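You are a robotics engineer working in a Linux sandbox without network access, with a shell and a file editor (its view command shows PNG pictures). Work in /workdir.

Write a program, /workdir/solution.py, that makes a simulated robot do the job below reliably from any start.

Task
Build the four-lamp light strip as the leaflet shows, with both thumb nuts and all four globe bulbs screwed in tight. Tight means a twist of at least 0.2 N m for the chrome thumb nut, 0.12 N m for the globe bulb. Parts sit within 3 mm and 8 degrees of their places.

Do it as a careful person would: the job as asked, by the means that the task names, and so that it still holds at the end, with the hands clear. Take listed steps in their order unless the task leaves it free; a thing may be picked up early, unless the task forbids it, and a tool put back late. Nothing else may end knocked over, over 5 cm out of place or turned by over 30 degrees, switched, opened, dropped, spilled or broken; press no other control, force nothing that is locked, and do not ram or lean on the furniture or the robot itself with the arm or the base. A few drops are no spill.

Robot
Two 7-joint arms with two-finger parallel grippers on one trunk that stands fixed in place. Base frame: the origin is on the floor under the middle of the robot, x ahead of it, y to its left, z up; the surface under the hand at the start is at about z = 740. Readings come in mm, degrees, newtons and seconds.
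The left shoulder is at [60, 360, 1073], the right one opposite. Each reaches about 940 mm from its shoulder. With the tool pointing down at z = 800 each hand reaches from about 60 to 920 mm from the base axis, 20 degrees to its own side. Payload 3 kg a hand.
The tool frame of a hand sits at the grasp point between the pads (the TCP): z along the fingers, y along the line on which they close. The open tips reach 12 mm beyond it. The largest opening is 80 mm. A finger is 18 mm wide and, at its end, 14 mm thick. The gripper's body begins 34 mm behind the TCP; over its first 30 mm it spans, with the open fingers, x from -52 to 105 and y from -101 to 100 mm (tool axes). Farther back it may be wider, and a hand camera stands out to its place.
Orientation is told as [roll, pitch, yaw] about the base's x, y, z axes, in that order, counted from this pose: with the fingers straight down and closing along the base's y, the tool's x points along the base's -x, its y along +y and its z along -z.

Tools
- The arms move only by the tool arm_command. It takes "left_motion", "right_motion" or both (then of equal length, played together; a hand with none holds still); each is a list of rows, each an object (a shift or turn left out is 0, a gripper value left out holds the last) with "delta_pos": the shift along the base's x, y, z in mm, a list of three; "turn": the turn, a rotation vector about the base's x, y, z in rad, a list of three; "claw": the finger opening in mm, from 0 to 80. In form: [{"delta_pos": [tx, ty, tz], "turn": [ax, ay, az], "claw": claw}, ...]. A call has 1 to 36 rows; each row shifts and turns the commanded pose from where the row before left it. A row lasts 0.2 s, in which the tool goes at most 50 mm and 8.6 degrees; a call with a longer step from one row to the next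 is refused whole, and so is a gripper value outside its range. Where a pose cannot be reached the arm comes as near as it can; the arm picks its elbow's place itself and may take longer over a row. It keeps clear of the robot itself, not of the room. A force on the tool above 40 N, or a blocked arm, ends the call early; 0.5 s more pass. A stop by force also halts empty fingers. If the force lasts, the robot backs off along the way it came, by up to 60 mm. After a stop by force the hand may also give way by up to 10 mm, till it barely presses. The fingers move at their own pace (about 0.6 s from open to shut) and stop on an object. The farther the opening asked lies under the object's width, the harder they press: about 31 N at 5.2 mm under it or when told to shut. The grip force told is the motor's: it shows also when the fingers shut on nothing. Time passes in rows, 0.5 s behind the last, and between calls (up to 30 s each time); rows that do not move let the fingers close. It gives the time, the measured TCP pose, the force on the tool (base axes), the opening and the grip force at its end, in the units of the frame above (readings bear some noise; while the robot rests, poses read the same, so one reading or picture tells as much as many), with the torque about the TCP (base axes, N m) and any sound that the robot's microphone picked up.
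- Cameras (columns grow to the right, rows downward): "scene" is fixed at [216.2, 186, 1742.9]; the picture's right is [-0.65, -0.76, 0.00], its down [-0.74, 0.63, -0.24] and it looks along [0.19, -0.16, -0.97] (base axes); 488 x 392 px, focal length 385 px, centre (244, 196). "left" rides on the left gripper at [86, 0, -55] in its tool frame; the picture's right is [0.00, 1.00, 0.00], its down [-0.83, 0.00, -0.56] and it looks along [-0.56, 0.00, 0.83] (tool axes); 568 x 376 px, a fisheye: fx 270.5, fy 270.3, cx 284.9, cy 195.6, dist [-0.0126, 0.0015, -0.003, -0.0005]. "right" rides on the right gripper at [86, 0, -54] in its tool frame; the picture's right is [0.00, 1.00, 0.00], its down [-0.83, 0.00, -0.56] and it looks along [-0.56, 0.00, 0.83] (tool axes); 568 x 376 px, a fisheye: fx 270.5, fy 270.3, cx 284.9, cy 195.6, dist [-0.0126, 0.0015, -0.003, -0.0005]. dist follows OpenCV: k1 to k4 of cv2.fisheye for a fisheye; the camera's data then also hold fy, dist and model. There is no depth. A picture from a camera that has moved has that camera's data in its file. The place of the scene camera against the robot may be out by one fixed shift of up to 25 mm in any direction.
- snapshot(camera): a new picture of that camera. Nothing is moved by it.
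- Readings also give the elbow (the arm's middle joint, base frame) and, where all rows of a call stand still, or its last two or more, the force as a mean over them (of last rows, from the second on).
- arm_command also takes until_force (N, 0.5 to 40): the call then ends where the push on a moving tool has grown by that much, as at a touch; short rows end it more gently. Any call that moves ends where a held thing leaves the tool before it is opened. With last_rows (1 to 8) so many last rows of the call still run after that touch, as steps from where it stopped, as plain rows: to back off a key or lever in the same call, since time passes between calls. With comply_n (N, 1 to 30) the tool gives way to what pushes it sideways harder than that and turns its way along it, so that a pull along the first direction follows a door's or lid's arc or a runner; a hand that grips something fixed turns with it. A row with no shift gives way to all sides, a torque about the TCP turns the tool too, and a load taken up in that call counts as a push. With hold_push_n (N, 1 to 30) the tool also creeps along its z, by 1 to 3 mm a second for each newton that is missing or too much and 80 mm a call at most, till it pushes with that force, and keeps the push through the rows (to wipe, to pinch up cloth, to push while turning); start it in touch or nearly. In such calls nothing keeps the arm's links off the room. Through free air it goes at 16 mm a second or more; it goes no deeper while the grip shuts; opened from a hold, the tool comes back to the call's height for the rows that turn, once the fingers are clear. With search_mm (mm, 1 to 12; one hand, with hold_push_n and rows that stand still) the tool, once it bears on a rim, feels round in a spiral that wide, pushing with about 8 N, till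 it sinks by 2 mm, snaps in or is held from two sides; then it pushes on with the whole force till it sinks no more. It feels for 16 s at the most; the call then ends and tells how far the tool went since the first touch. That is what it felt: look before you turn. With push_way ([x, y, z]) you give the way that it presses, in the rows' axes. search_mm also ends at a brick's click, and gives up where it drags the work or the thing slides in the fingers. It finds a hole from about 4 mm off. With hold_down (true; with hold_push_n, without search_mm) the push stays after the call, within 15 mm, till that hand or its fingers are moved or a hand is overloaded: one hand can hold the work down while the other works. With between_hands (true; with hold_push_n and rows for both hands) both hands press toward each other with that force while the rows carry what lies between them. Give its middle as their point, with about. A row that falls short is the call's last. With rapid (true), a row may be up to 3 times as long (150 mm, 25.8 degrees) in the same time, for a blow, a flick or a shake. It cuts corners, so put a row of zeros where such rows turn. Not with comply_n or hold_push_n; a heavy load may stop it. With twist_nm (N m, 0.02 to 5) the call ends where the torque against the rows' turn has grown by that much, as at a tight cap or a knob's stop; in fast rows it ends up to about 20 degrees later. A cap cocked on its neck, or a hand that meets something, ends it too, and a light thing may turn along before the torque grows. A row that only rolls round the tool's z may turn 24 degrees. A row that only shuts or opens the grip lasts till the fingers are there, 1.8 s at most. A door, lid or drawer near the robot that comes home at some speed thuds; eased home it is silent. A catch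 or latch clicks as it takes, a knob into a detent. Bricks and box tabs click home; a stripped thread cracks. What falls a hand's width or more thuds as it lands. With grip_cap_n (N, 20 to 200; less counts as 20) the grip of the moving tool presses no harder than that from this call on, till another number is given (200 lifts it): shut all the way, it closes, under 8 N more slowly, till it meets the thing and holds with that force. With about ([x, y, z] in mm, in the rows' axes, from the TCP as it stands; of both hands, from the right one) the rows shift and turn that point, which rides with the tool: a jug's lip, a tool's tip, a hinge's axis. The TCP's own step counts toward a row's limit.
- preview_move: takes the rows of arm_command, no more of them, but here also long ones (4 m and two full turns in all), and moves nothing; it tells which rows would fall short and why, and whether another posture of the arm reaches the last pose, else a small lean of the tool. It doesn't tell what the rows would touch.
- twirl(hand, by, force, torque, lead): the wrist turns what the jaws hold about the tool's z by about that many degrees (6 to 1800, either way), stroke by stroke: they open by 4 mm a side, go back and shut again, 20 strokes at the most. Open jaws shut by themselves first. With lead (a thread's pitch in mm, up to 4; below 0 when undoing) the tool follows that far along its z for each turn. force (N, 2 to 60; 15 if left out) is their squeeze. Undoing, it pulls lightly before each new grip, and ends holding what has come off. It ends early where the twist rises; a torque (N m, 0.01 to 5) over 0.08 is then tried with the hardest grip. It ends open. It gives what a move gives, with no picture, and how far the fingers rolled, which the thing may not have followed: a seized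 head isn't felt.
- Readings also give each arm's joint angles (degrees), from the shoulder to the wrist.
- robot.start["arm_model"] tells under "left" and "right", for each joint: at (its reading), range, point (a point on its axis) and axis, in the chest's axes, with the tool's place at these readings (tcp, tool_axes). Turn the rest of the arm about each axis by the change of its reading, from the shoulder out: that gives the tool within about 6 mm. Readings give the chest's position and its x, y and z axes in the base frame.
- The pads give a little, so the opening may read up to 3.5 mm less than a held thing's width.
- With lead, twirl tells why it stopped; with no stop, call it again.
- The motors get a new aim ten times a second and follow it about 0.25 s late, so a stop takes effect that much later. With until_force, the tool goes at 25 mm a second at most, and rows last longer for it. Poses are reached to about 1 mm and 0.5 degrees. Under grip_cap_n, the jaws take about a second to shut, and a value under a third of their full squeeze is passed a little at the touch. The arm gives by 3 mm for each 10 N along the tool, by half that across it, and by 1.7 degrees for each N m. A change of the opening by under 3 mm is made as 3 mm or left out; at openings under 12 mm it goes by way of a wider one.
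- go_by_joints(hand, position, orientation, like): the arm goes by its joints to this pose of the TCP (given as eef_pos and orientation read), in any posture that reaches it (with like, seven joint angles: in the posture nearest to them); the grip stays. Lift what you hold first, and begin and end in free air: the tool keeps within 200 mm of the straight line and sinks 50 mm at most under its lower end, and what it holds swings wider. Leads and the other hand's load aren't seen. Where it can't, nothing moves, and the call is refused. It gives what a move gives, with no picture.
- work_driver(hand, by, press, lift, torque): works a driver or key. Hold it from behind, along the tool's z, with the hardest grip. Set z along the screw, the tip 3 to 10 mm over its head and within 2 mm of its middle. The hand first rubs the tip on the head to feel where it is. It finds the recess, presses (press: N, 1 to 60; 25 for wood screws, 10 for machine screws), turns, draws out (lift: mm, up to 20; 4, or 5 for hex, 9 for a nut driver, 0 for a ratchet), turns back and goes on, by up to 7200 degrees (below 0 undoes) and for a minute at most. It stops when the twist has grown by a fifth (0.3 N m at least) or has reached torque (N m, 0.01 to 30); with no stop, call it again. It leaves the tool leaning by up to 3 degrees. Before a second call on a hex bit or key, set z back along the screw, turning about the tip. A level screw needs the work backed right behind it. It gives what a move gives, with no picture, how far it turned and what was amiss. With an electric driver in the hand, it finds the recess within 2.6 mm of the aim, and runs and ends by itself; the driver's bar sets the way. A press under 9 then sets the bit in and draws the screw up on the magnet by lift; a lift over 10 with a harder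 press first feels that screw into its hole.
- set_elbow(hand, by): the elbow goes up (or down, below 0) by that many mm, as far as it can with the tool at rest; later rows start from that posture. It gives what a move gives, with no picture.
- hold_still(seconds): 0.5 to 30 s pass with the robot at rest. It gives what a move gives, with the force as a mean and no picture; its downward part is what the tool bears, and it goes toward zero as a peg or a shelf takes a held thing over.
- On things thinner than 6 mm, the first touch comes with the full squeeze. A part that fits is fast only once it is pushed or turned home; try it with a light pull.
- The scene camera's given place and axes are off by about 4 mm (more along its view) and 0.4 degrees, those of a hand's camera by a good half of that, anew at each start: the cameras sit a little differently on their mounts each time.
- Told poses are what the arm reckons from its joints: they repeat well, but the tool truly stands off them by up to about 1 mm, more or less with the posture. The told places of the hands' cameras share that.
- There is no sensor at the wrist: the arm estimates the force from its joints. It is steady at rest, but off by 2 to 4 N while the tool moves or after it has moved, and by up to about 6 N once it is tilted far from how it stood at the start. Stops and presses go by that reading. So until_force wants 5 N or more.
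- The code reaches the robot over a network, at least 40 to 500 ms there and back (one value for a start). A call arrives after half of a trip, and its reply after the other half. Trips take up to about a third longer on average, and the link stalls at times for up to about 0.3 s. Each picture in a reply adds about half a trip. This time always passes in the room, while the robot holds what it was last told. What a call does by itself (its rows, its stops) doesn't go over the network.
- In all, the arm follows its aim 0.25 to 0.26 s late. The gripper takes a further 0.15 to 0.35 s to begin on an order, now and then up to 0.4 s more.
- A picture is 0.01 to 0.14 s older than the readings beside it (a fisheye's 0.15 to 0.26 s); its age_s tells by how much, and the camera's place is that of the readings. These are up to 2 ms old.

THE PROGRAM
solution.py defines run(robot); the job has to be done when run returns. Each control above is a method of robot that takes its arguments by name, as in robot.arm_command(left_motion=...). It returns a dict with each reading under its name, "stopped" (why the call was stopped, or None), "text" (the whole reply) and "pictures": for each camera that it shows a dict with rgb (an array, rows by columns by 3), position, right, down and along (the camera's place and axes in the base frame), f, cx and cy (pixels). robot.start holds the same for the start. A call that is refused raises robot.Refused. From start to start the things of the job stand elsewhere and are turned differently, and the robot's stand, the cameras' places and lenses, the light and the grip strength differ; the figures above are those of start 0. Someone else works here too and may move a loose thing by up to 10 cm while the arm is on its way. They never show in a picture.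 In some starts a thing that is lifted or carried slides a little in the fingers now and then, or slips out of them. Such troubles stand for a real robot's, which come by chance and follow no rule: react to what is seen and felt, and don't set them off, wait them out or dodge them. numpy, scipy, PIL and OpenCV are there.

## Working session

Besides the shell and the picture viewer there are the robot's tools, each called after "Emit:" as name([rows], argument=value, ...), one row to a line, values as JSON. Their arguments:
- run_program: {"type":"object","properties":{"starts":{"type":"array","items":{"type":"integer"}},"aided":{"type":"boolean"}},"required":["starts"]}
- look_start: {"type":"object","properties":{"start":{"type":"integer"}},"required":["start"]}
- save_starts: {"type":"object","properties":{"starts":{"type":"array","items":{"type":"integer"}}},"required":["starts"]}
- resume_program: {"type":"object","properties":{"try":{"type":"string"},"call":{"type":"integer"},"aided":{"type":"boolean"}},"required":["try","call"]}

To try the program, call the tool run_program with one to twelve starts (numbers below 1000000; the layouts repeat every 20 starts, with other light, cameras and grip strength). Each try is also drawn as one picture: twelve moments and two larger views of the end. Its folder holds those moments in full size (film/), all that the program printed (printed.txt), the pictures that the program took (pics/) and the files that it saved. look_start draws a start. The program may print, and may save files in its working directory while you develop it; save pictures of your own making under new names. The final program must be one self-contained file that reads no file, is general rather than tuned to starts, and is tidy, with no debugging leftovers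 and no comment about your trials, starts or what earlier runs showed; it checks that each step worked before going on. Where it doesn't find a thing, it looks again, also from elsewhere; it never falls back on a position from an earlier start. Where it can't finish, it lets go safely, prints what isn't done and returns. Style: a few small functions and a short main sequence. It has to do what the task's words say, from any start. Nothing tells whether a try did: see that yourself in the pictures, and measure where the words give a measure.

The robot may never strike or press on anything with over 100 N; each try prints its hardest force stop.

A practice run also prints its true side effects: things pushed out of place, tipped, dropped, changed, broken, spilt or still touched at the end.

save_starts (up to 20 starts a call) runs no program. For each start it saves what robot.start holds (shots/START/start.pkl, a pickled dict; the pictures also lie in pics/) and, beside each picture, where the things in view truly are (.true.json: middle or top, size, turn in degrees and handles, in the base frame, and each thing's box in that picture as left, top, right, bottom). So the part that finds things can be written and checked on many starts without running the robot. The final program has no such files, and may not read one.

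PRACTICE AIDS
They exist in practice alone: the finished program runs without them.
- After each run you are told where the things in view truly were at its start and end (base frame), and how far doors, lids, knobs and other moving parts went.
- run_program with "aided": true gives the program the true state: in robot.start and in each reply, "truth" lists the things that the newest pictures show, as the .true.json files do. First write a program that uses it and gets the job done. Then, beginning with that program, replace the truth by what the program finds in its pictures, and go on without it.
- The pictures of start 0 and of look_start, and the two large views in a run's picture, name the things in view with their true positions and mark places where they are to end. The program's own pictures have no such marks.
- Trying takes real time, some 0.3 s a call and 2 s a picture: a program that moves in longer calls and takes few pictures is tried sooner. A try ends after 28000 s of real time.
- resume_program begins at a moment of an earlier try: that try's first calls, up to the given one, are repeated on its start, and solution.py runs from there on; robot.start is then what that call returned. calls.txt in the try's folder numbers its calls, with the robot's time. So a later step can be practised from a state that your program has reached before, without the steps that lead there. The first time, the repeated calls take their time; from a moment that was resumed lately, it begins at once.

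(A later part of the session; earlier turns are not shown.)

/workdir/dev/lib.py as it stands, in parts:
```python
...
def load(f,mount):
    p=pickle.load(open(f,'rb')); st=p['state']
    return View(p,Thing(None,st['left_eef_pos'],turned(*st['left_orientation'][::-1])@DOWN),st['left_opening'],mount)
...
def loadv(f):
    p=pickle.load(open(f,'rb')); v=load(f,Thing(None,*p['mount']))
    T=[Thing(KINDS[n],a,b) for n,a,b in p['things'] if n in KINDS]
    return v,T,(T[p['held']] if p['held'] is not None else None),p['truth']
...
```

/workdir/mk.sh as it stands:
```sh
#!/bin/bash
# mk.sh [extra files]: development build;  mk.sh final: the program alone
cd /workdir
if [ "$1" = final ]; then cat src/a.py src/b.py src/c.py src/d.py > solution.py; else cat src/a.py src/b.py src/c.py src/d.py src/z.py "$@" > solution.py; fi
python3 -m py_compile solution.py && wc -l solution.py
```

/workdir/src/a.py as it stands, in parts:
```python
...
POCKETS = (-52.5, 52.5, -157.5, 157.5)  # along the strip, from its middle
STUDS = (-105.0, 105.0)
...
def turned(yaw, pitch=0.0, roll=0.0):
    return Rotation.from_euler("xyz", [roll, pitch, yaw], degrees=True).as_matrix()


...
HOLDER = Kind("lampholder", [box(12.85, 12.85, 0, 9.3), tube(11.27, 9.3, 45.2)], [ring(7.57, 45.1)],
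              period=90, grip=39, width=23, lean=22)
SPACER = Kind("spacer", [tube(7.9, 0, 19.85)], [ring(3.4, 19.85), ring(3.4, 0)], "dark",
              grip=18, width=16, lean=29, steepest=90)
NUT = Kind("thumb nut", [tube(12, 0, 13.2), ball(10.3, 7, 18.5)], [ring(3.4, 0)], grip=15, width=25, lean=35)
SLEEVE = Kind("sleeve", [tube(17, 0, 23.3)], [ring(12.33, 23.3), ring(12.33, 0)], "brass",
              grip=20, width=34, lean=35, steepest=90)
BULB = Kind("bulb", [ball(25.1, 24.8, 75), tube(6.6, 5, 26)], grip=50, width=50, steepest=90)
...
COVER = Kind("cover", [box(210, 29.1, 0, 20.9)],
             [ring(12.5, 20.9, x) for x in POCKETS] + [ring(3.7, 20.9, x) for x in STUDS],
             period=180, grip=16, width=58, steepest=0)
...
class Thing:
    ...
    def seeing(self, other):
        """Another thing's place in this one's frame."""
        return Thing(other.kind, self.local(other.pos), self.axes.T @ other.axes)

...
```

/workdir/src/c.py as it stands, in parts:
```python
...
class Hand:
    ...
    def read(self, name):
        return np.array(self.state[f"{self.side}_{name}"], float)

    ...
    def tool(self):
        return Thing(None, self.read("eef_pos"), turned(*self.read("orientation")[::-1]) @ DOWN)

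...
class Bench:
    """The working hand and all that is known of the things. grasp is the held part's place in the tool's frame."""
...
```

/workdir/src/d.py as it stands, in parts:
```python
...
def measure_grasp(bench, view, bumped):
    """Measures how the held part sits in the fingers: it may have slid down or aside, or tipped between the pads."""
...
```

Emit:
run_program(starts=[23,24,35,41])

```text
start 23: the program ran to its end; ended at 1325 s after 422 calls; force stops 0; side effects: none; picture: runs/038_start23/film.png
truly, at the start (base frame, mm): porcelain lampholder middle [333.0, 220.0, 775.0], turned -90.0 degrees; brass lamp sleeve middle [397.0, 222.0, 764.0], turned -90.0 degrees; porcelain lampholder middle [333.0, 155.0, 775.0], turned -90.0 degrees; brass lamp sleeve middle [397.0, 155.0, 764.0], turned -90.0 degrees; porcelain lampholder middle [333.0, -55.0, 775.0], turned -90.0 degrees; brass lamp sleeve middle [397.0, -55.0, 764.0], turned -90.0 degrees; porcelain lampholder middle [333.0, -120.0, 775.0], turned -90.0 degrees; brass lamp sleeve middle [397.0, -122.0, 764.0], turned -90.0 degrees; black spacer middle [333.0, 85.0, 762.0], turned -90.0 degrees; black spacer middle [333.0, 15.0, 762.0], turned -90.0 degrees; chrome lamp cover middle [573.0, 50.0, 762.0], turned -90.0 degrees; chrome thumb nut middle [397.0, 85.0, 761.0], turned -90.0 degrees; chrome thumb nut middle [397.0, 15.0, 761.0], turned -90.0 degrees; globe bulb middle [335.0, 295.0, 789.0], turned -90.0 degrees; globe bulb middle [419.0, 295.0, 789.0], turned -90.0 degrees; globe bulb middle [335.0, -195.0, 789.0], turned -90.0 degrees
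truly, at the end (base frame, mm): porcelain lampholder middle [485.0, 207.0, 779.0], turned 179.0 degrees; brass lamp sleeve middle [485.0, 207.0, 791.0], turned -70.0 degrees; porcelain lampholder middle [485.0, 103.0, 779.0], turned -90.0 degrees; brass lamp sleeve middle [485.0, 102.0, 791.0], turned -75.0 degrees; porcelain lampholder middle [485.0, -2.0, 779.0], turned -92.0 degrees; brass lamp sleeve middle [485.0, -3.0, 791.0], turned -75.0 degrees; porcelain lampholder middle [484.0, -107.0, 779.0], turned -1.0 degrees; brass lamp sleeve middle [484.0, -107.0, 791.0], turned 0.0 degrees; chrome lamp cover middle [485.0, 50.0, 768.0], turned -91.0 degrees; chrome thumb nut middle [485.0, 155.0, 788.0], turned -88.0 degrees; chrome thumb nut middle [485.0, -55.0, 788.0], turned -132.0 degrees; globe bulb middle [485.0, 207.0, 820.0], turned -91.0 degrees; globe bulb middle [485.0, 103.0, 820.0], turned -91.0 degrees; globe bulb middle [484.0, -107.0, 820.0], turned -92.0 degrees; globe bulb middle [485.0, -2.0, 820.0], turned -92.0 degrees; lamp parts board middle [455.0, 50.0, 755.0], turned -90.0 degrees

start 24: the program ran to its end; ended at 1318 s after 419 calls; force stops 0; side effects: none; picture: runs/038_start24/film.png
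truly, at the start (base frame, mm): porcelain lampholder middle [333.0, 220.0, 775.0], turned -90.0 degrees; brass lamp sleeve middle [397.0, 222.0, 764.0], turned -90.0 degrees; porcelain lampholder middle [333.0, 155.0, 775.0], turned -90.0 degrees; brass lamp sleeve middle [397.0, 155.0, 764.0], turned -90.0 degrees; porcelain lampholder middle [333.0, -55.0, 775.0], turned -90.0 degrees; brass lamp sleeve middle [397.0, -55.0, 764.0], turned -90.0 degrees; porcelain lampholder middle [333.0, -120.0, 775.0], turned -90.0 degrees; brass lamp sleeve middle [397.0, -122.0, 764.0], turned -90.0 degrees; black spacer middle [333.0, 85.0, 762.0], turned -90.0 degrees; black spacer middle [333.0, 15.0, 762.0], turned -90.0 degrees; chrome lamp cover middle [573.0, 50.0, 762.0], turned -90.0 degrees; chrome thumb nut middle [397.0, 85.0, 761.0], turned -90.0 degrees; chrome thumb nut middle [397.0, 15.0, 761.0], turned -90.0 degrees; globe bulb middle [335.0, 295.0, 789.0], turned -90.0 degrees; globe bulb middle [419.0, 295.0, 789.0], turned -90.0 degrees; globe bulb middle [335.0, -195.0, 789.0], turned -90.0 degrees
truly, at the end (base frame, mm): porcelain lampholder middle [485.0, 208.0, 779.0], turned 179.0 degrees; brass lamp sleeve middle [486.0, 208.0, 791.0], turned -68.0 degrees; porcelain lampholder middle [485.0, 103.0, 779.0], turned -90.0 degrees; brass lamp sleeve middle [485.0, 103.0, 791.0], turned -98.0 degrees; porcelain lampholder middle [485.0, -2.0, 779.0], turned -91.0 degrees; brass lamp sleeve middle [485.0, -2.0, 791.0], turned -142.0 degrees; porcelain lampholder middle [484.0, -107.0, 779.0], turned -1.0 degrees; brass lamp sleeve middle [485.0, -107.0, 791.0], turned 52.0 degrees; chrome lamp cover middle [486.0, 50.0, 768.0], turned -90.0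 degrees; chrome thumb nut middle [485.0, 155.0, 788.0], turned -83.0 degrees; chrome thumb nut middle [485.0, -55.0, 788.0], turned -126.0 degrees; globe bulb middle [485.0, 208.0, 820.0], turned -90.0 degrees; globe bulb middle [485.0, 103.0, 820.0], turned -90.0 degrees; globe bulb middle [484.0, -107.0, 820.0], turned -91.0 degrees; globe bulb middle [485.0, -2.0, 820.0], turned -90.0 degrees; lamp parts board middle [455.0, 50.0, 755.0], turned -90.0 degrees

start 35: the program ran to its end; ended at 1331 s after 455 calls; force stops 0; side effects: none; picture: runs/038_start35/film.png
truly, at the start (base frame, mm): porcelain lampholder middle [333.0, 220.0, 775.0], turned -90.0 degrees; brass lamp sleeve middle [397.0, 222.0, 764.0], turned -90.0 degrees; porcelain lampholder middle [333.0, 155.0, 775.0], turned -90.0 degrees; brass lamp sleeve middle [397.0, 155.0, 764.0], turned -90.0 degrees; porcelain lampholder middle [333.0, -55.0, 775.0], turned -90.0 degrees; brass lamp sleeve middle [397.0, -55.0, 764.0], turned -90.0 degrees; porcelain lampholder middle [333.0, -120.0, 775.0], turned -90.0 degrees; brass lamp sleeve middle [397.0, -122.0, 764.0], turned -90.0 degrees; black spacer middle [333.0, 85.0, 762.0], turned -90.0 degrees; black spacer middle [333.0, 15.0, 762.0], turned -90.0 degrees; chrome lamp cover middle [573.0, 50.0, 762.0], turned -90.0 degrees; chrome thumb nut middle [397.0, 85.0, 761.0], turned -90.0 degrees; chrome thumb nut middle [397.0, 15.0, 761.0], turned -90.0 degrees; globe bulb middle [335.0, 295.0, 789.0], turned -90.0 degrees; globe bulb middle [419.0, 295.0, 789.0], turned -90.0 degrees; globe bulb middle [335.0, -195.0, 789.0], turned -90.0 degrees
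truly, at the end (base frame, mm): porcelain lampholder middle [485.0, 208.0, 779.0], turned 180.0 degrees; brass lamp sleeve middle [486.0, 207.0, 791.0], turned -62.0 degrees; porcelain lampholder middle [485.0, 103.0, 779.0], turned -91.0 degrees; brass lamp sleeve middle [485.0, 102.0, 791.0], turned -90.0 degrees; porcelain lampholder middle [484.0, -2.0, 779.0], turned -91.0 degrees; brass lamp sleeve middle [485.0, -2.0, 791.0], turned -91.0 degrees; porcelain lampholder middle [485.0, -107.0, 779.0], turned -1.0 degrees; brass lamp sleeve middle [484.0, -107.0, 791.0], turned -1.0 degrees; chrome lamp cover middle [485.0, 50.0, 768.0], turned -90.0 degrees; chrome thumb nut middle [485.0, 155.0, 788.0], turned -76.0 degrees; chrome thumb nut middle [485.0, -55.0, 788.0], turned -126.0 degrees; globe bulb middle [485.0, 208.0, 820.0], turned -89.0 degrees; globe bulb middle [485.0, 103.0, 820.0], turned -93.0 degrees; globe bulb middle [485.0, -107.0, 820.0], turned -92.0 degrees; globe bulb middle [484.0, -2.0, 820.0], turned -92.0 degrees; lamp parts board middle [455.0, 50.0, 755.0], turned -90.0 degrees
167   reply [332.8 220.2 829.3] 0.0 stopped in row 4 (left hand): the held thing left the tool; the commanded pose is now the measured one
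177 FOUND AGAIN lampholder [331.73 220.51 750.49] yaw 0.92 tilt 0.0 
726   reply [396.  -55.  828.3] 0.0 stopped in row 7 (left hand): the held thing left the tool; the commanded pose is now the measured one
736 FOUND AGAIN sleeve [394.8  -55.33 750.49] yaw 20.48 tilt 0.0

start 41: the program ran to its end; ended at 1350 s after 429 calls; force stops 0; side effects: none; picture: runs/038_start41/film.png
truly, at the start (base frame, mm): porcelain lampholder middle [333.0, 220.0, 775.0], turned -90.0 degrees; brass lamp sleeve middle [397.0, 222.0, 764.0], turned -90.0 degrees; porcelain lampholder middle [333.0, 155.0, 775.0], turned -90.0 degrees; brass lamp sleeve middle [397.0, 155.0, 764.0], turned -90.0 degrees; porcelain lampholder middle [333.0, -55.0, 775.0], turned -90.0 degrees; brass lamp sleeve middle [397.0, -55.0, 764.0], turned -90.0 degrees; porcelain lampholder middle [333.0, -120.0, 775.0], turned -90.0 degrees; brass lamp sleeve middle [397.0, -122.0, 764.0], turned -90.0 degrees; black spacer middle [333.0, 85.0, 762.0], turned -90.0 degrees; black spacer middle [333.0, 15.0, 762.0], turned -90.0 degrees; chrome lamp cover middle [573.0, 50.0, 762.0], turned -90.0 degrees; chrome thumb nut middle [397.0, 85.0, 761.0], turned -90.0 degrees; chrome thumb nut middle [397.0, 15.0, 761.0], turned -90.0 degrees; globe bulb middle [335.0, 295.0, 789.0], turned -90.0 degrees; globe bulb middle [419.0, 295.0, 789.0], turned -90.0 degrees; globe bulb middle [335.0, -195.0, 789.0], turned -90.0 degrees
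truly, at the end (base frame, mm): porcelain lampholder middle [485.0, 208.0, 779.0], turned 179.0 degrees; brass lamp sleeve middle [486.0, 208.0, 791.0], turned -55.0 degrees; porcelain lampholder middle [485.0, 102.0, 779.0], turned -91.0 degrees; brass lamp sleeve middle [484.0, 102.0, 791.0], turned -75.0 degrees; porcelain lampholder middle [484.0, -3.0, 779.0], turned -91.0 degrees; brass lamp sleeve middle [484.0, -3.0, 791.0], turned -89.0 degrees; porcelain lampholder middle [484.0, -108.0, 779.0], turned -1.0 degrees; brass lamp sleeve middle [483.0, -108.0, 791.0], turned -2.0 degrees; chrome lamp cover middle [485.0, 50.0, 768.0], turned -90.0 degrees; chrome thumb nut middle [485.0, 155.0, 788.0], turned -80.0 degrees; chrome thumb nut middle [484.0, -55.0, 788.0], turned -126.0 degrees; globe bulb middle [485.0, 208.0, 820.0], turned -91.0 degrees; globe bulb middle [485.0, 102.0, 820.0], turned -90.0 degrees; globe bulb middle [484.0, -108.0, 820.0], turned -91.0 degrees; globe bulb middle [484.0, -3.0, 820.0], turned -91.0 degrees; lamp parts board middle [455.0, 50.0, 755.0], turned -90.0 degrees
821   reply [397.8 222.8 839.3] 0.0 stopped in row 7 (left hand): the held thing left the tool; the commanded pose is now the measured one
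834 FOUND AGAIN sleeve [397.67 221.24 752.28] yaw 1.10 tilt 0.0
```

```bash
cd /workdir; for s in 23 24 35 41; do echo == $s; awk '/grasp/{n++; l[n]=$0} /inserted/{ if(n>1){for(i=1;i<=n;i++) print substr(l[i],1,170)}; n=0}' runs/038_start$s/log.txt; grep -c look runs/038_start$s/log.txt; grep -E "twirl|nip" runs/038_start$s/log.txt | cut -c1-40 | tr '\n' ' '; echo; done; ls start0/pics
```

```text
== 23
 268.4   grasp [ 0.02 -0.04 15.44] axis [  0.     0.02 -57.3 ] cover [485.38  50.2  816.36] yaw 89.87 tilt 0.1 [0.66 0.31] 
 284.7   grasp [-0.94  0.11 15.65] axis [  3.11   0.08 -57.22] cover [487.13  47.59 816.47] yaw 90.20 tilt 4.1 [0.69 0.28] 
79
 402.5   twirl (1170.0, False) [484.6 -5  484.0   twirl (999.0, True) [484.3 -55.  505.8   nip True  599.6   twirl (1160.0, False) [484.5 15  680.5   twirl (1007.0, True) [483.9 155  702.1   nip True  956.2   twirl (1076.0, True) [483.6  -1 1073.6   twirl (1067.0, True) [484.3 103 1170.1   twirl (990.0, False) [ 484.6 -1 1198.9   twirl (93.0, True) [ 484.2 -107 1317.5   twirl (1042.0, True) [485.5 208 
== 24
 797.7   grasp [-0.13  0.08 18.77] axis [ -0.1   0.  -57.3] sleeve [ 485.59 -106.8   817.93] yaw 149.23 tilt 0.1 [0.6  0.72] 
 805.1   grasp [-2.49 -0.1  19.93] axis [  0.13  -0.02 -57.3 ] sleeve [ 489.   -105.63  814.37] yaw 150.24 tilt 0.1 [0.72 0.7 ] 
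79
 395.2   twirl (1170.0, False) [485.6 -5  475.5   twirl (992.0, True) [484.6 -54.  497.6   nip True  591.7   twirl (1160.0, False) [483.8 15  672.0   twirl (1033.0, True) [485.1 155  693.9   nip True  959.8   twirl (1077.0, True) [485.7  -1 1077.5   twirl (1067.0, True) [485.2 103 1192.9   twirl (1077.0, True) [ 485.8 -1 1311.0   twirl (1042.0, True) [487.1 209 
== 35
89
 411.9   twirl (1170.0, False) [484.2 -5  491.7   twirl (998.0, True) [484.  -55.  512.0   nip True  602.6   twirl (1160.0, False) [484.6 15  680.9   twirl (1007.0, True) [484.  155  701.1   nip True  984.4   twirl (1077.0, True) [484.5  -2 1097.4   twirl (1067.0, True) [484.2 102 1209.8   twirl (1077.0, True) [ 483.6 -1 1324.5   twirl (1042.0, True) [485.5 207 
== 41
84
 392.4   twirl (1170.0, False) [485.1 -5  470.2   twirl (985.0, True) [484.9 -54.  492.2   nip True  584.9   twirl (1160.0, False) [484.7 15  663.5   twirl (1008.0, True) [485.7 156  685.9   nip True  993.3   twirl (1077.0, True) [484.1  -1 1108.8   twirl (1067.0, True) [484.5 103 1224.6   twirl (1077.0, True) [ 485.  -1 1342.2   twirl (1042.0, True) [485.3 207 
000_left.json
000_left.png
000_right.json
000_right.png
000_scene.json
000_scene.png
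```

```bash
cd /workdir && cat > dev/t32.py <<'E'
exec(open('/workdir/dev/lib.py').read())
v,T,h,_=loadv('runs/038_start41/v003.pkl')
a=cv2.resize(v.picture['rgb'],None,fx=3,fy=3,interpolation=cv2.INTER_CUBIC)[::-1,::-1,::-1]
cv2.imwrite('m.png',a)
v,T,h,_=loadv('runs/038_start41/v008.pkl')
a=cv2.resize(v.picture['rgb'],None,fx=3,fy=3,interpolation=cv2.INTER_CUBIC)[::-1,::-1,::-1]
cv2.imwrite('m1.png',a)
E
python3 dev/t32.py; ls runs | head -5; ls tmp | head -30
```

```text
002_start1
003_start0
004_start0
005_start0
006_start0
a.png
a.txt
b.png
b.txt
c.png
d.png
m0.png
m1.png
o.py
o1
o2
st
z.py
```

View /workdir/m.png

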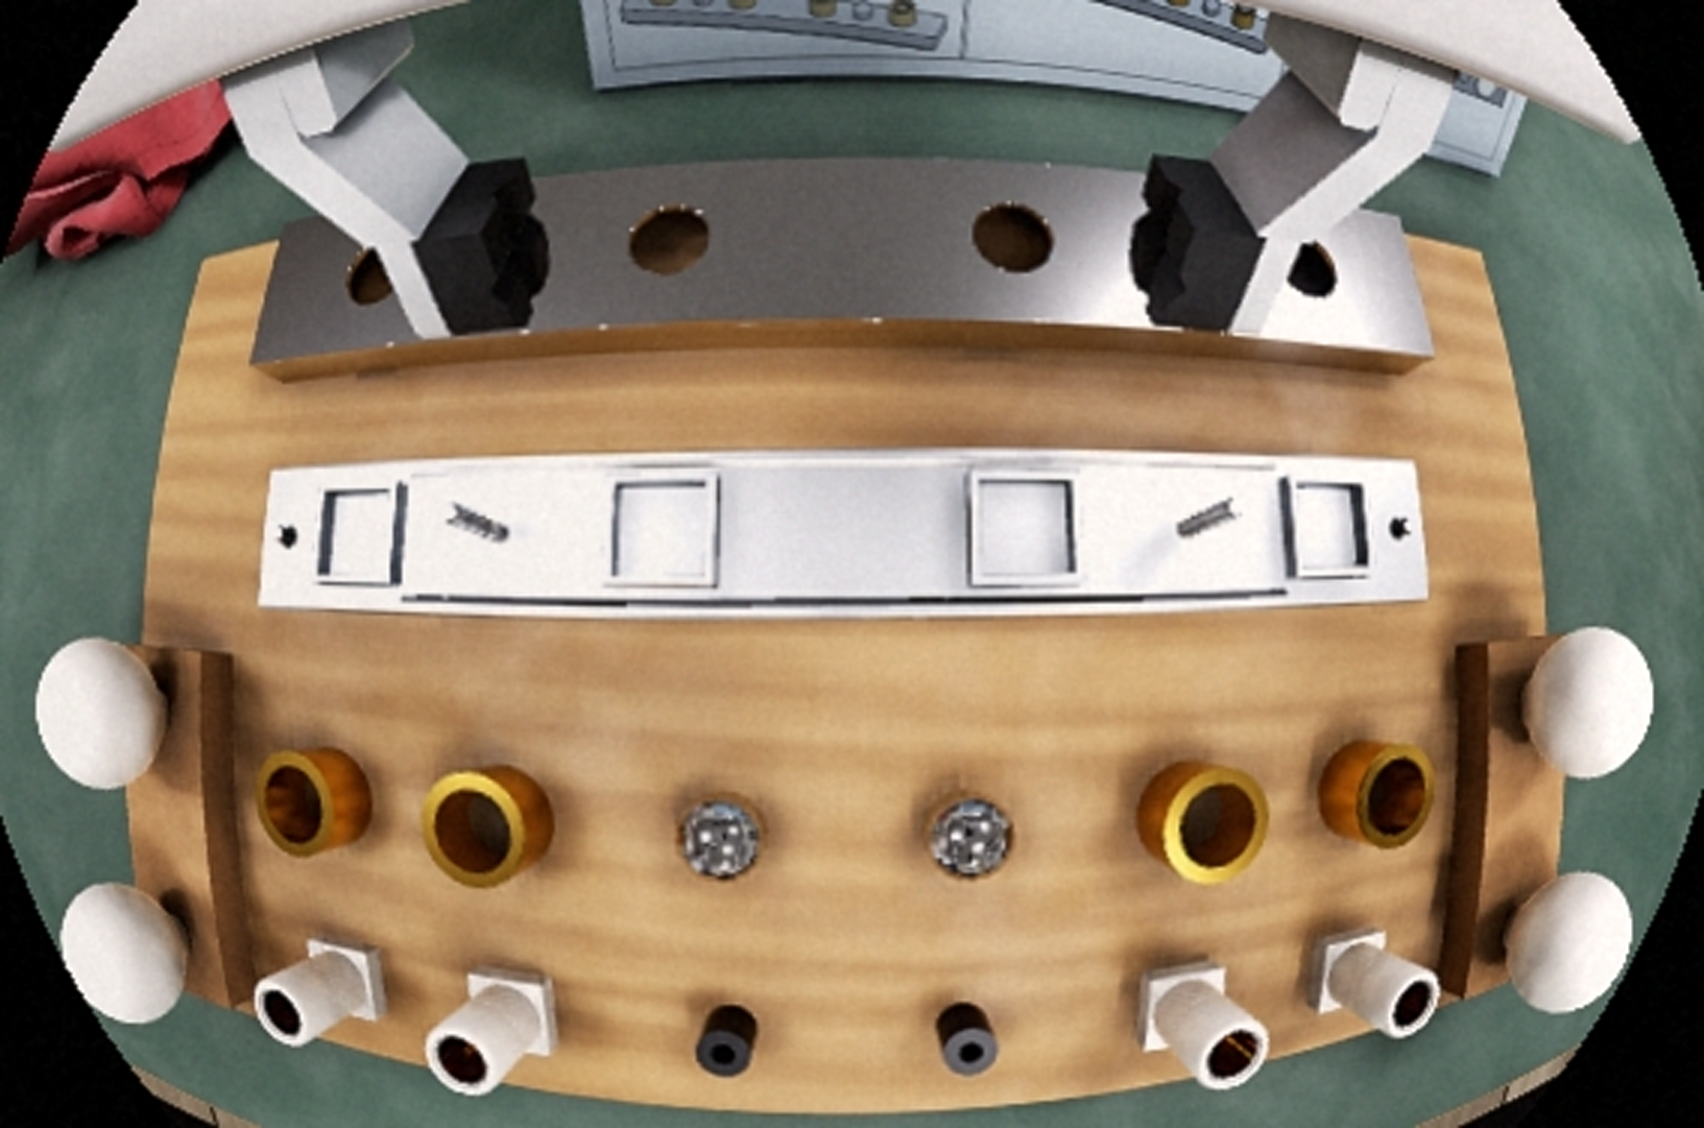

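View /workdir/m1.png

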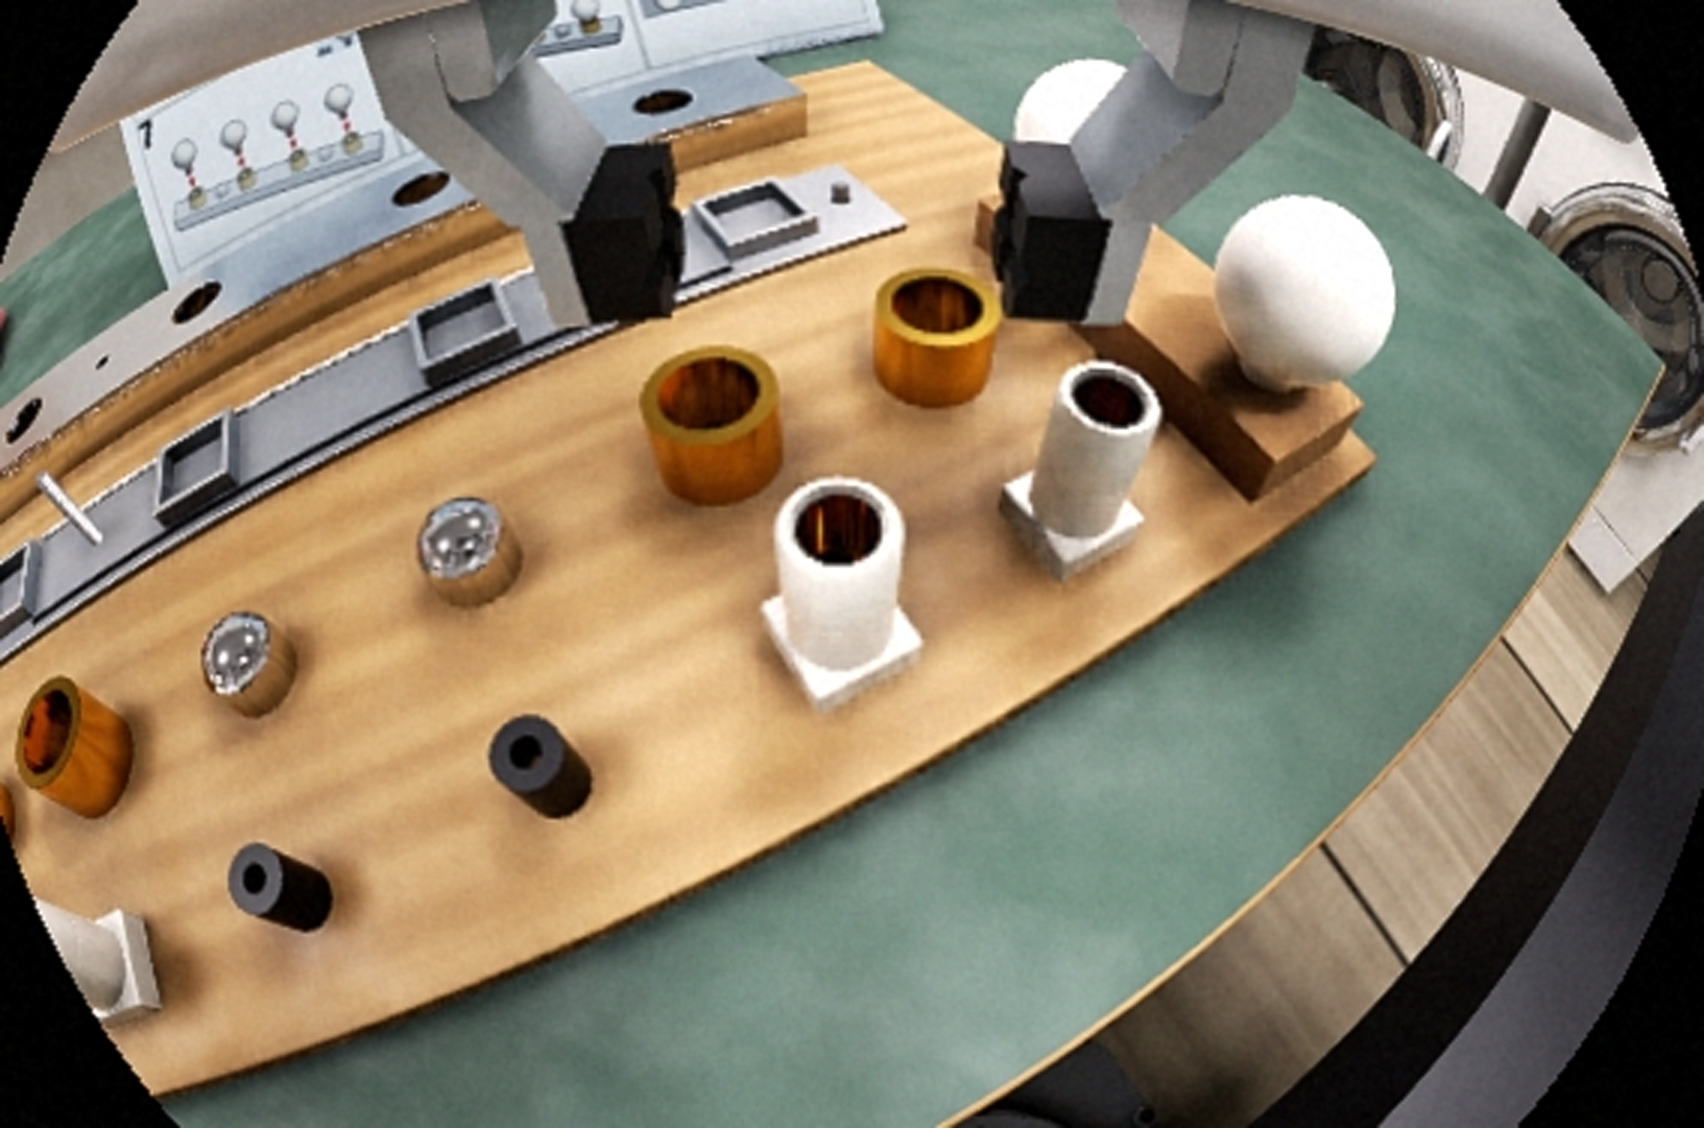

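```bash
cd /workdir && awk '/DONE spacer 105/,/DONE cover/' runs/038_start23/log.txt | cut -c1-200; for s in 24 35 41; do echo; awk '/DONE spacer 105/,/DONE cover/' runs/038_start$s/log.txt | grep -E "grasp|seat|exact|lower|wobble|measure" | cut -c1-140 | tail -8; done
```

```text
 250.0 DONE spacer 105.0 real 30s
 250.0   joints [  5.1  15.7  18.8 142.5 -12.7  23.  -10.1] 
 254.7 look 32 [573.6  50.2 837.1] [  0.1  -0.1 -90.1] cmd [573.27  49.99 837.09] [-90.07  -0.04   0.04]
 254.7   follow back pan [485.3   49.98 751.19] yaw 89.96 tilt 0.0
 254.7   measure True cover [573.18  50.06 751.19] yaw 89.92 tilt 0.0 [0.69 0.72] 
 257.7 look 33 [572.9  50.5 796.2] [  0.   -0.1 -90.1] cmd [573.18  50.06 796.09] [-90.07  -0.04   0.04]
 257.7   measure True cover [573.09  49.99 751.19] yaw 89.93 tilt 0.0 [0.67 0.52] 
 261.8   lower 767.2 True [573.3  49.7 766.6] F [-0.3 -1.6  1.4] 
 263.7   hold 58.0 [ 0.22  0.   15.41]
 268.4 look 34 [485.4  50.2 831.8] [  0.1  -0.1 -90.1] cmd [485.34  49.95 832.28] [-90.08  -0.1    0.04]
 268.4   follow back pan [485.19  49.54 751.19] yaw 89.86 tilt 0.0
 268.4   grasp [ 0.02 -0.04 15.44] axis [  0.     0.02 -57.3 ] cover [485.38  50.2  816.36] yaw 89.87 tilt 0.1 [0.66 0.31] 
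 268.4   seat cover [485.19  49.54 757.19] yaw 89.86 tilt 0.0
 270.7   exact -90.11 [  0.1  -0.1 -90.1] [485.1  49.1 832.3]
 273.6   lower 800.6 True [485.4  49.5 800.7] F [-0.1 -0.4  0.3] 
 279.2   wobble [487.   48.8 793.6] [-0.7  0.3 -1.1] [-0.23 -0.01 -0.06] stopped in row 24 (left hand): the force on the tool changed
 280.9   lower 770.1 False [487.1  48.7 787.1] F [-0.4 -0.2  0.5] stopped in row 5 (left hand): the force on the tool changed by as much as was asked; the commanded pose now li
 282.2   lower 770.1 False [487.   48.5 787. ] F [-0.2  0.7  0.7] stopped in row 3 (left hand): the force on the tool changed by as much as was asked; the commanded pose now li
 284.7 look 35 [486.9  48.8 832.1] [  0.4  -1.  -89.7] cmd [487.    48.8  832.62] [-90.11   0.     0.02]
 284.7   follow back pan [485.27  49.69 751.19] yaw 89.88 tilt 0.0
 284.7   grasp [-0.94  0.11 15.65] axis [  3.11   0.08 -57.22] cover [487.13  47.59 816.47] yaw 90.20 tilt 4.1 [0.69 0.28] 
 284.7   seat cover [485.27  49.69 757.19] yaw 89.88 tilt 0.0
 295.1   exact -90.04 [  0.2   2.3 -90.3] [485.2  49.9 832.5]
 298.1   lower 800.9 True [484.7  49.9 800.7] F [ 0.1 -0.5  0. ] 
 305.2   wobble [484.8  49.3 784.8] [ 1.2  1.  -1.5] [-0.38  0.14  0.07] 
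 307.3   lower 770.4 False [485.   49.6 773.2] F [0.2 1.4 0.4] stopped in row 5 (left hand): the force on the tool changed by as much as was asked; the commanded pose now li
 307.3   inserted True
 311.0 look 36 [485.4  49.9 826.9] [  0.5   2.1 -90.2] cmd [485.13  49.78 828.2 ] [-90.49   3.11   0.08]
 311.0   follow back pan [485.43  49.79 751.19] yaw 89.93 tilt 0.0
 311.0   measure True cover [485.28  49.9  757.19] yaw 89.72 tilt 0.0 [0.65 0.55] 
 311.0 DONE cover 0.0 real 105s

 274.8   lower 766.1 True [573.8  50.1 764.8] F [-0.1  0.   0.8] 
 281.6   grasp [-0.13  0.61 14.8 ] axis [  0.01   0.   -57.3 ] cover [486.29  50.82 815.8 ] yaw 89.92 tilt 0.2 [0.63 0.29] 
 281.6   seat cover [485.78  49.61 756.08] yaw 89.79 tilt 0.0
 288.1   exact -90.02 [  0.3   0.2 -90.1] [485.1  50.4 830.5]
 291.1   lower 798.9 True [485.6  50.  798.5] F [-0.2  0.6 -1.3] 
 298.2   wobble [484.7  50.2 782.6] [-0.3 -1.2 -1.8] [ 0.12 -0.09  0.03] 
 300.3   lower 768.4 False [484.8  49.6 771.1] F [-0.6  0.5 -0.1] stopped in row 5 (left hand): the force on the tool changed by as much as 
 303.7   measure True cover [486.12  50.01 756.08] yaw 89.31 tilt 0.0 [0.52 0.59] 

 298.4   lower 766.5 True [572.6  48.9 766.9] F [-1.   2.5  0.7] 
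 304.9   grasp [-0.6  -0.06 15.83] axis [  0.23  -0.01 -57.3 ] cover [484.68  49.   816.97] yaw 89.85 tilt 0.3 [0.69 0.3 ] 
 304.9   seat cover [484.53  48.69 756.49] yaw 89.81 tilt 0.0
 306.8   exact -90.44 [ -0.2   0.  -90.4] [484.7  49.6 832.8]
 309.6   lower 800.3 True [485.2  49.6 800.9] F [-1.9  0.1 -1.2] 
 316.6   wobble [485.1  48.9 784.8] [-2.1  1.3 -2. ] [ 0.   -0.29 -0.04] 
 318.7   lower 769.8 False [485.4  48.9 772.5] F [-0.4  0.9 -0.5] stopped in row 5 (left hand): the force on the tool changed by as much as 
 322.3   measure True cover [485.21  48.59 756.49] yaw 89.78 tilt 0.0 [0.57 0.6 ] 

 275.9   lower 768.3 True [573.5  51.1 768.8] F [2.2 1.9 0.7] 
 282.8   grasp [-0.7   0.42 16.91] axis [  0.31   0.04 -57.3 ] cover [485.65  50.63 818.59] yaw 89.98 tilt 0.2 [0.71 0.31] 
 282.8   seat cover [485.72  50.01 758.28] yaw 89.95 tilt 0.0
 285.1   exact -89.84 [  0.1   0.1 -89.8] [485.2  50.3 834.8]
 288.1   lower 803.2 True [485.9  50.8 803.3] F [-0.9  1.2 -0.1] 
 295.3   wobble [485.1  50.2 787.1] [ 1.5 -0.7 -1.7] [0.08 0.07 0.06] 
 297.4   lower 772.7 False [486.   50.6 774.9] F [-0.1  1.4 -1.1] stopped in row 5 (left hand): the force on the tool changed by as much as 
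 301.2   measure True cover [485.83  50.21 758.28] yaw 90.01 tilt 0.0 [0.53 0.59] 
```

```bash
cd /workdir && cat > dev/t33.py <<'E'
exec(open('/workdir/dev/lib.py').read()); exec(open('/workdir/src/c.py').read()); exec(open('/workdir/src/d.py').read())
import types
rng=np.random.default_rng(0)
for f in sorted(glob.glob('runs/038_*/v*.pkl')):
    v,T,h,_=loadv(f)
    if h is None or h.kind is not BULB: continue
    b=Bench.__new__(Bench); b.things=T; b.held=h; st=pickle.load(open(f,'rb'))['state']
    b.hand=types.SimpleNamespace(angles=np.array(st['left_orientation'][::-1]))
    out=[]
    for tip in [(0,0),(8,0),(-8,0),(0,8),(0,-8)]:
        g=v.tool.seeing(h); c=g.grasp_point; g.axes=turned(0,*tip)@g.axes; g.pos=c-BULB.grip*g.axes[:,2]
        b.grasp=g; measure_grasp(b,v,True); out.append(b.grasp.axes[:2,2]*57.3)
    print(f[5:],np.round(np.array(out),1).tolist())
E
python3 dev/t33.py
```

```text
038_start23/v066.pkl [[-0.8, 0.7], [-1.4, 0.8], [-1.3, 0.8], [-1.7, 1.0], [-2.6, 0.8]]
038_start23/v070.pkl [[-0.9, 0.3], [-0.5, 0.3], [-0.4, 0.3], [-0.8, 0.2], [-0.7, 0.4]]
038_start23/v074.pkl [[-0.0, -0.4], [-0.5, -0.4], [-0.2, -0.4], [-0.1, -0.5], [0.1, -0.1]]
038_start23/v078.pkl [[-0.8, 0.0], [-0.6, 0.1], [-0.5, 0.1], [-1.4, 0.1], [-0.8, 0.1]]
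038_start24/v066.pkl [[-0.6, 0.0], [-1.1, 0.0], [-0.9, -0.0], [-1.4, -0.1], [-1.4, 0.1]]
038_start24/v070.pkl [[-1.1, 0.3], [-0.9, 0.3], [-0.8, 0.4], [-0.6, 0.2], [-0.6, 0.6]]
038_start24/v074.pkl [[-1.0, 0.3], [-0.9, 0.4], [-0.7, 0.3], [-1.1, 0.3], [-0.7, 0.4]]
038_start24/v078.pkl [[-1.5, -0.2], [-1.4, -0.2], [-1.3, -0.1], [-1.5, -0.1], [-1.5, -0.2]]
038_start35/v076.pkl [[-1.8, -0.7], [-0.9, -0.7], [-0.8, -0.7], [0.2, 0.2], [-2.1, -1.4]]
038_start35/v080.pkl [[-0.0, 0.1], [-1.3, 0.0], [-0.7, 0.0], [0.2, 0.9], [0.2, 0.8]]
038_start35/v084.pkl [[0.2, -0.3], [-0.4, -0.4], [-0.1, -0.4], [0.1, -0.4], [0.4, 0.0]]
038_start35/v088.pkl [[-0.5, 0.1], [-0.2, 0.0], [-1.2, 0.2], [-0.2, 0.6], [-0.3, 0.4]]
038_start41/v071.pkl [[-0.2, 0.2], [-0.9, 0.2], [-0.6, 0.1], [-1.6, 0.6], [-4.5, 0.2]]
038_start41/v075.pkl [[-1.3, -0.2], [-1.0, -0.2], [-0.9, -0.2], [-1.2, -0.3], [-1.2, 0.1]]
038_start41/v079.pkl [[-0.5, 0.6], [-0.8, 0.3], [-0.7, 0.3], [-0.5, 0.7], [-0.5, 0.7]]
038_start41/v083.pkl [[-0.5, -0.6], [-1.0, -0.6], [-0.9, -0.7], [-1.3, -0.7], [-1.9, -0.6]]
```

```bash
cd /workdir && cat dev/c_drop.py dev/e_drop.py dev/e_restore.py
```

```text
DROP = {BULB: POCKETS}; TILTS = [15]; SHARES = [0.05]; HEIGHTS = [40]; RESTORE = ('/workdir/tmp/st', 99); LOST = True; SCREW = True; PLACES = POCKETS[2:]
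_insert = insert; _dropped = set(); _rng = np.random.default_rng(SEED) if 'SEED' in globals() else None
def insert(bench, step, along):
    global _rng
    h = bench.hand; _p = bench.held
    if _rng is None: _rng = np.random.default_rng(int(bench.robot.start['left_eef_pos'][0] * 10))
    key = (step.kind.name, along)
    if key not in _dropped and step.kind in DROP and along in DROP[step.kind]:
        _dropped.add(key)
        seat = seat_of(bench, step, along).pos
        share = _rng.choice(SHARES); tilt = 0 if step.kind is COVER else _rng.choice(TILTS)
        pos = h.pos + _rng.choice(HEIGHTS) * UP; bench.move(pos, pace=10)
        pos = pos + share * np.r_[(seat - pos)[:2], 0]
        bench.move(pos, h.angles + [0, tilt, 0], pace=20)
        h.grip(min(80, h.read('opening') + 25)); bench.held = None
        bench.move(h.pos + 10 * UP, h.angles * [1, 0, 0])
        log('DROPPED', key, 'share', share, 'tilt', tilt)
        raise Slipped(_p)
    return _insert(bench, step, along)
_hook(None, 'free_spot', lambda r, dt, b, a: log('  spot', r, a))
_hook(None, 'handiest', lambda r, dt, b, P, p: log('  handiest', r, P[r], '%.1f' % b.clearance(*P[r], p)))
def run(robot):
    bench = Bench(robot)
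    Hand(robot, "right").move([320, -580, TABLE_Z + 340])
    survey(bench)
    for step in STEPS:
        if STEPS.index(step) > max(i for i, s in enumerate(STEPS) if s.kind in DROP): break
        for along in step.places:
            try:
                part = place(bench, step, along)
                if step.kind is BULB: screw_in(bench, part, step.thread)
            except Failure as e:
                log('FAILED', e, loud=True); clear_away(bench); return
            if step.kind is NUT: let_go(bench)
    clear_away(bench)
def restore(robot, rundir, n):
    K = {k.name: k for k in globals().values() if isinstance(k, Kind)}
    b = Bench(robot); d = pickle.load(open(f'{rundir}/v{n:03d}.pkl', 'rb'))
    b.mount.pos, b.mount.axes = d['mount']
    b.things = [Thing(K[k], p, a) for k, p, a in d['things']]; b.pan = b.things[0]; b.board_z = b.pan.pos[2]
    b.loose = [t for t in b.things[1:] if abs(b.pan.local(t.pos)[1]) > 5]
    first = [Thing(K[k], p, a) for k, p, a in pickle.load(open(f'{rundir}/v008.pkl', 'rb'))['things']]
    side = b.pan.local(nearest(first, NUT, b.pan.pos).pos)[1]
    b.board = Thing(BOARD, b.pan.pos, turned(b.pan.yaw + 180 * (side < 0)))
    b.fixtures = [Thing(PEG, s.pos) for s in first if s.kind is SPACER]
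    b.fixtures += [Thing(RACK, (u.pos + nearest([o for o in first if o is not u], BULB, u.pos).pos) / 2, b.pan.axes) for u in first if u.kind is BULB]
    for i in range(3):
        p = pickle.load(open(f'{rundir}/v{i:03d}.pkl', 'rb')); st = p['state']
        b.overviews.append(View(p, Thing(None, st['left_eef_pos'], turned(*st['left_orientation'][::-1]) @ DOWN), st['left_opening'], b.mount))
    b.hand.angles[0] = wrap(b.hand.angles[0] + 70) - 70
    return b
def run(robot):
    bench = restore(robot, *RESTORE)
    Hand(robot, "right").move([320, -580, TABLE_Z + 340])
    step = STEPS[-1]
    try:
        if LOST:
            _dropped.add(('bulb', PLACES[0]))
            part = nearest(bench.loose, BULB, bench.hand.pos); part.pos[:2] = bench.hand.pos[:2]; find_again(bench, part)
        for along in PLACES:
            part = place(bench, step, along)
            if SCREW: screw_in(bench, part, step.thread)
            else: let_go(bench)
    except Failure as e:
        log('FAILED', e, loud=True)
    clear_away(bench)
```

```bash
cd /workdir && cat > dev/c_drop.py <<'E'
DROP = {HOLDER: POCKETS, SPACER: STUDS, COVER: (0.0,), NUT: STUDS, SLEEVE: POCKETS[1:3]}; TILTS = [0, 10, 20]; SHARES = [0, 0.15, 0.3, 0.5, 0.7]; HEIGHTS = [40, 55]
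E
./mk.sh dev/c_drop.py dev/e_drop.py
```

```text
1198 solution.py
```

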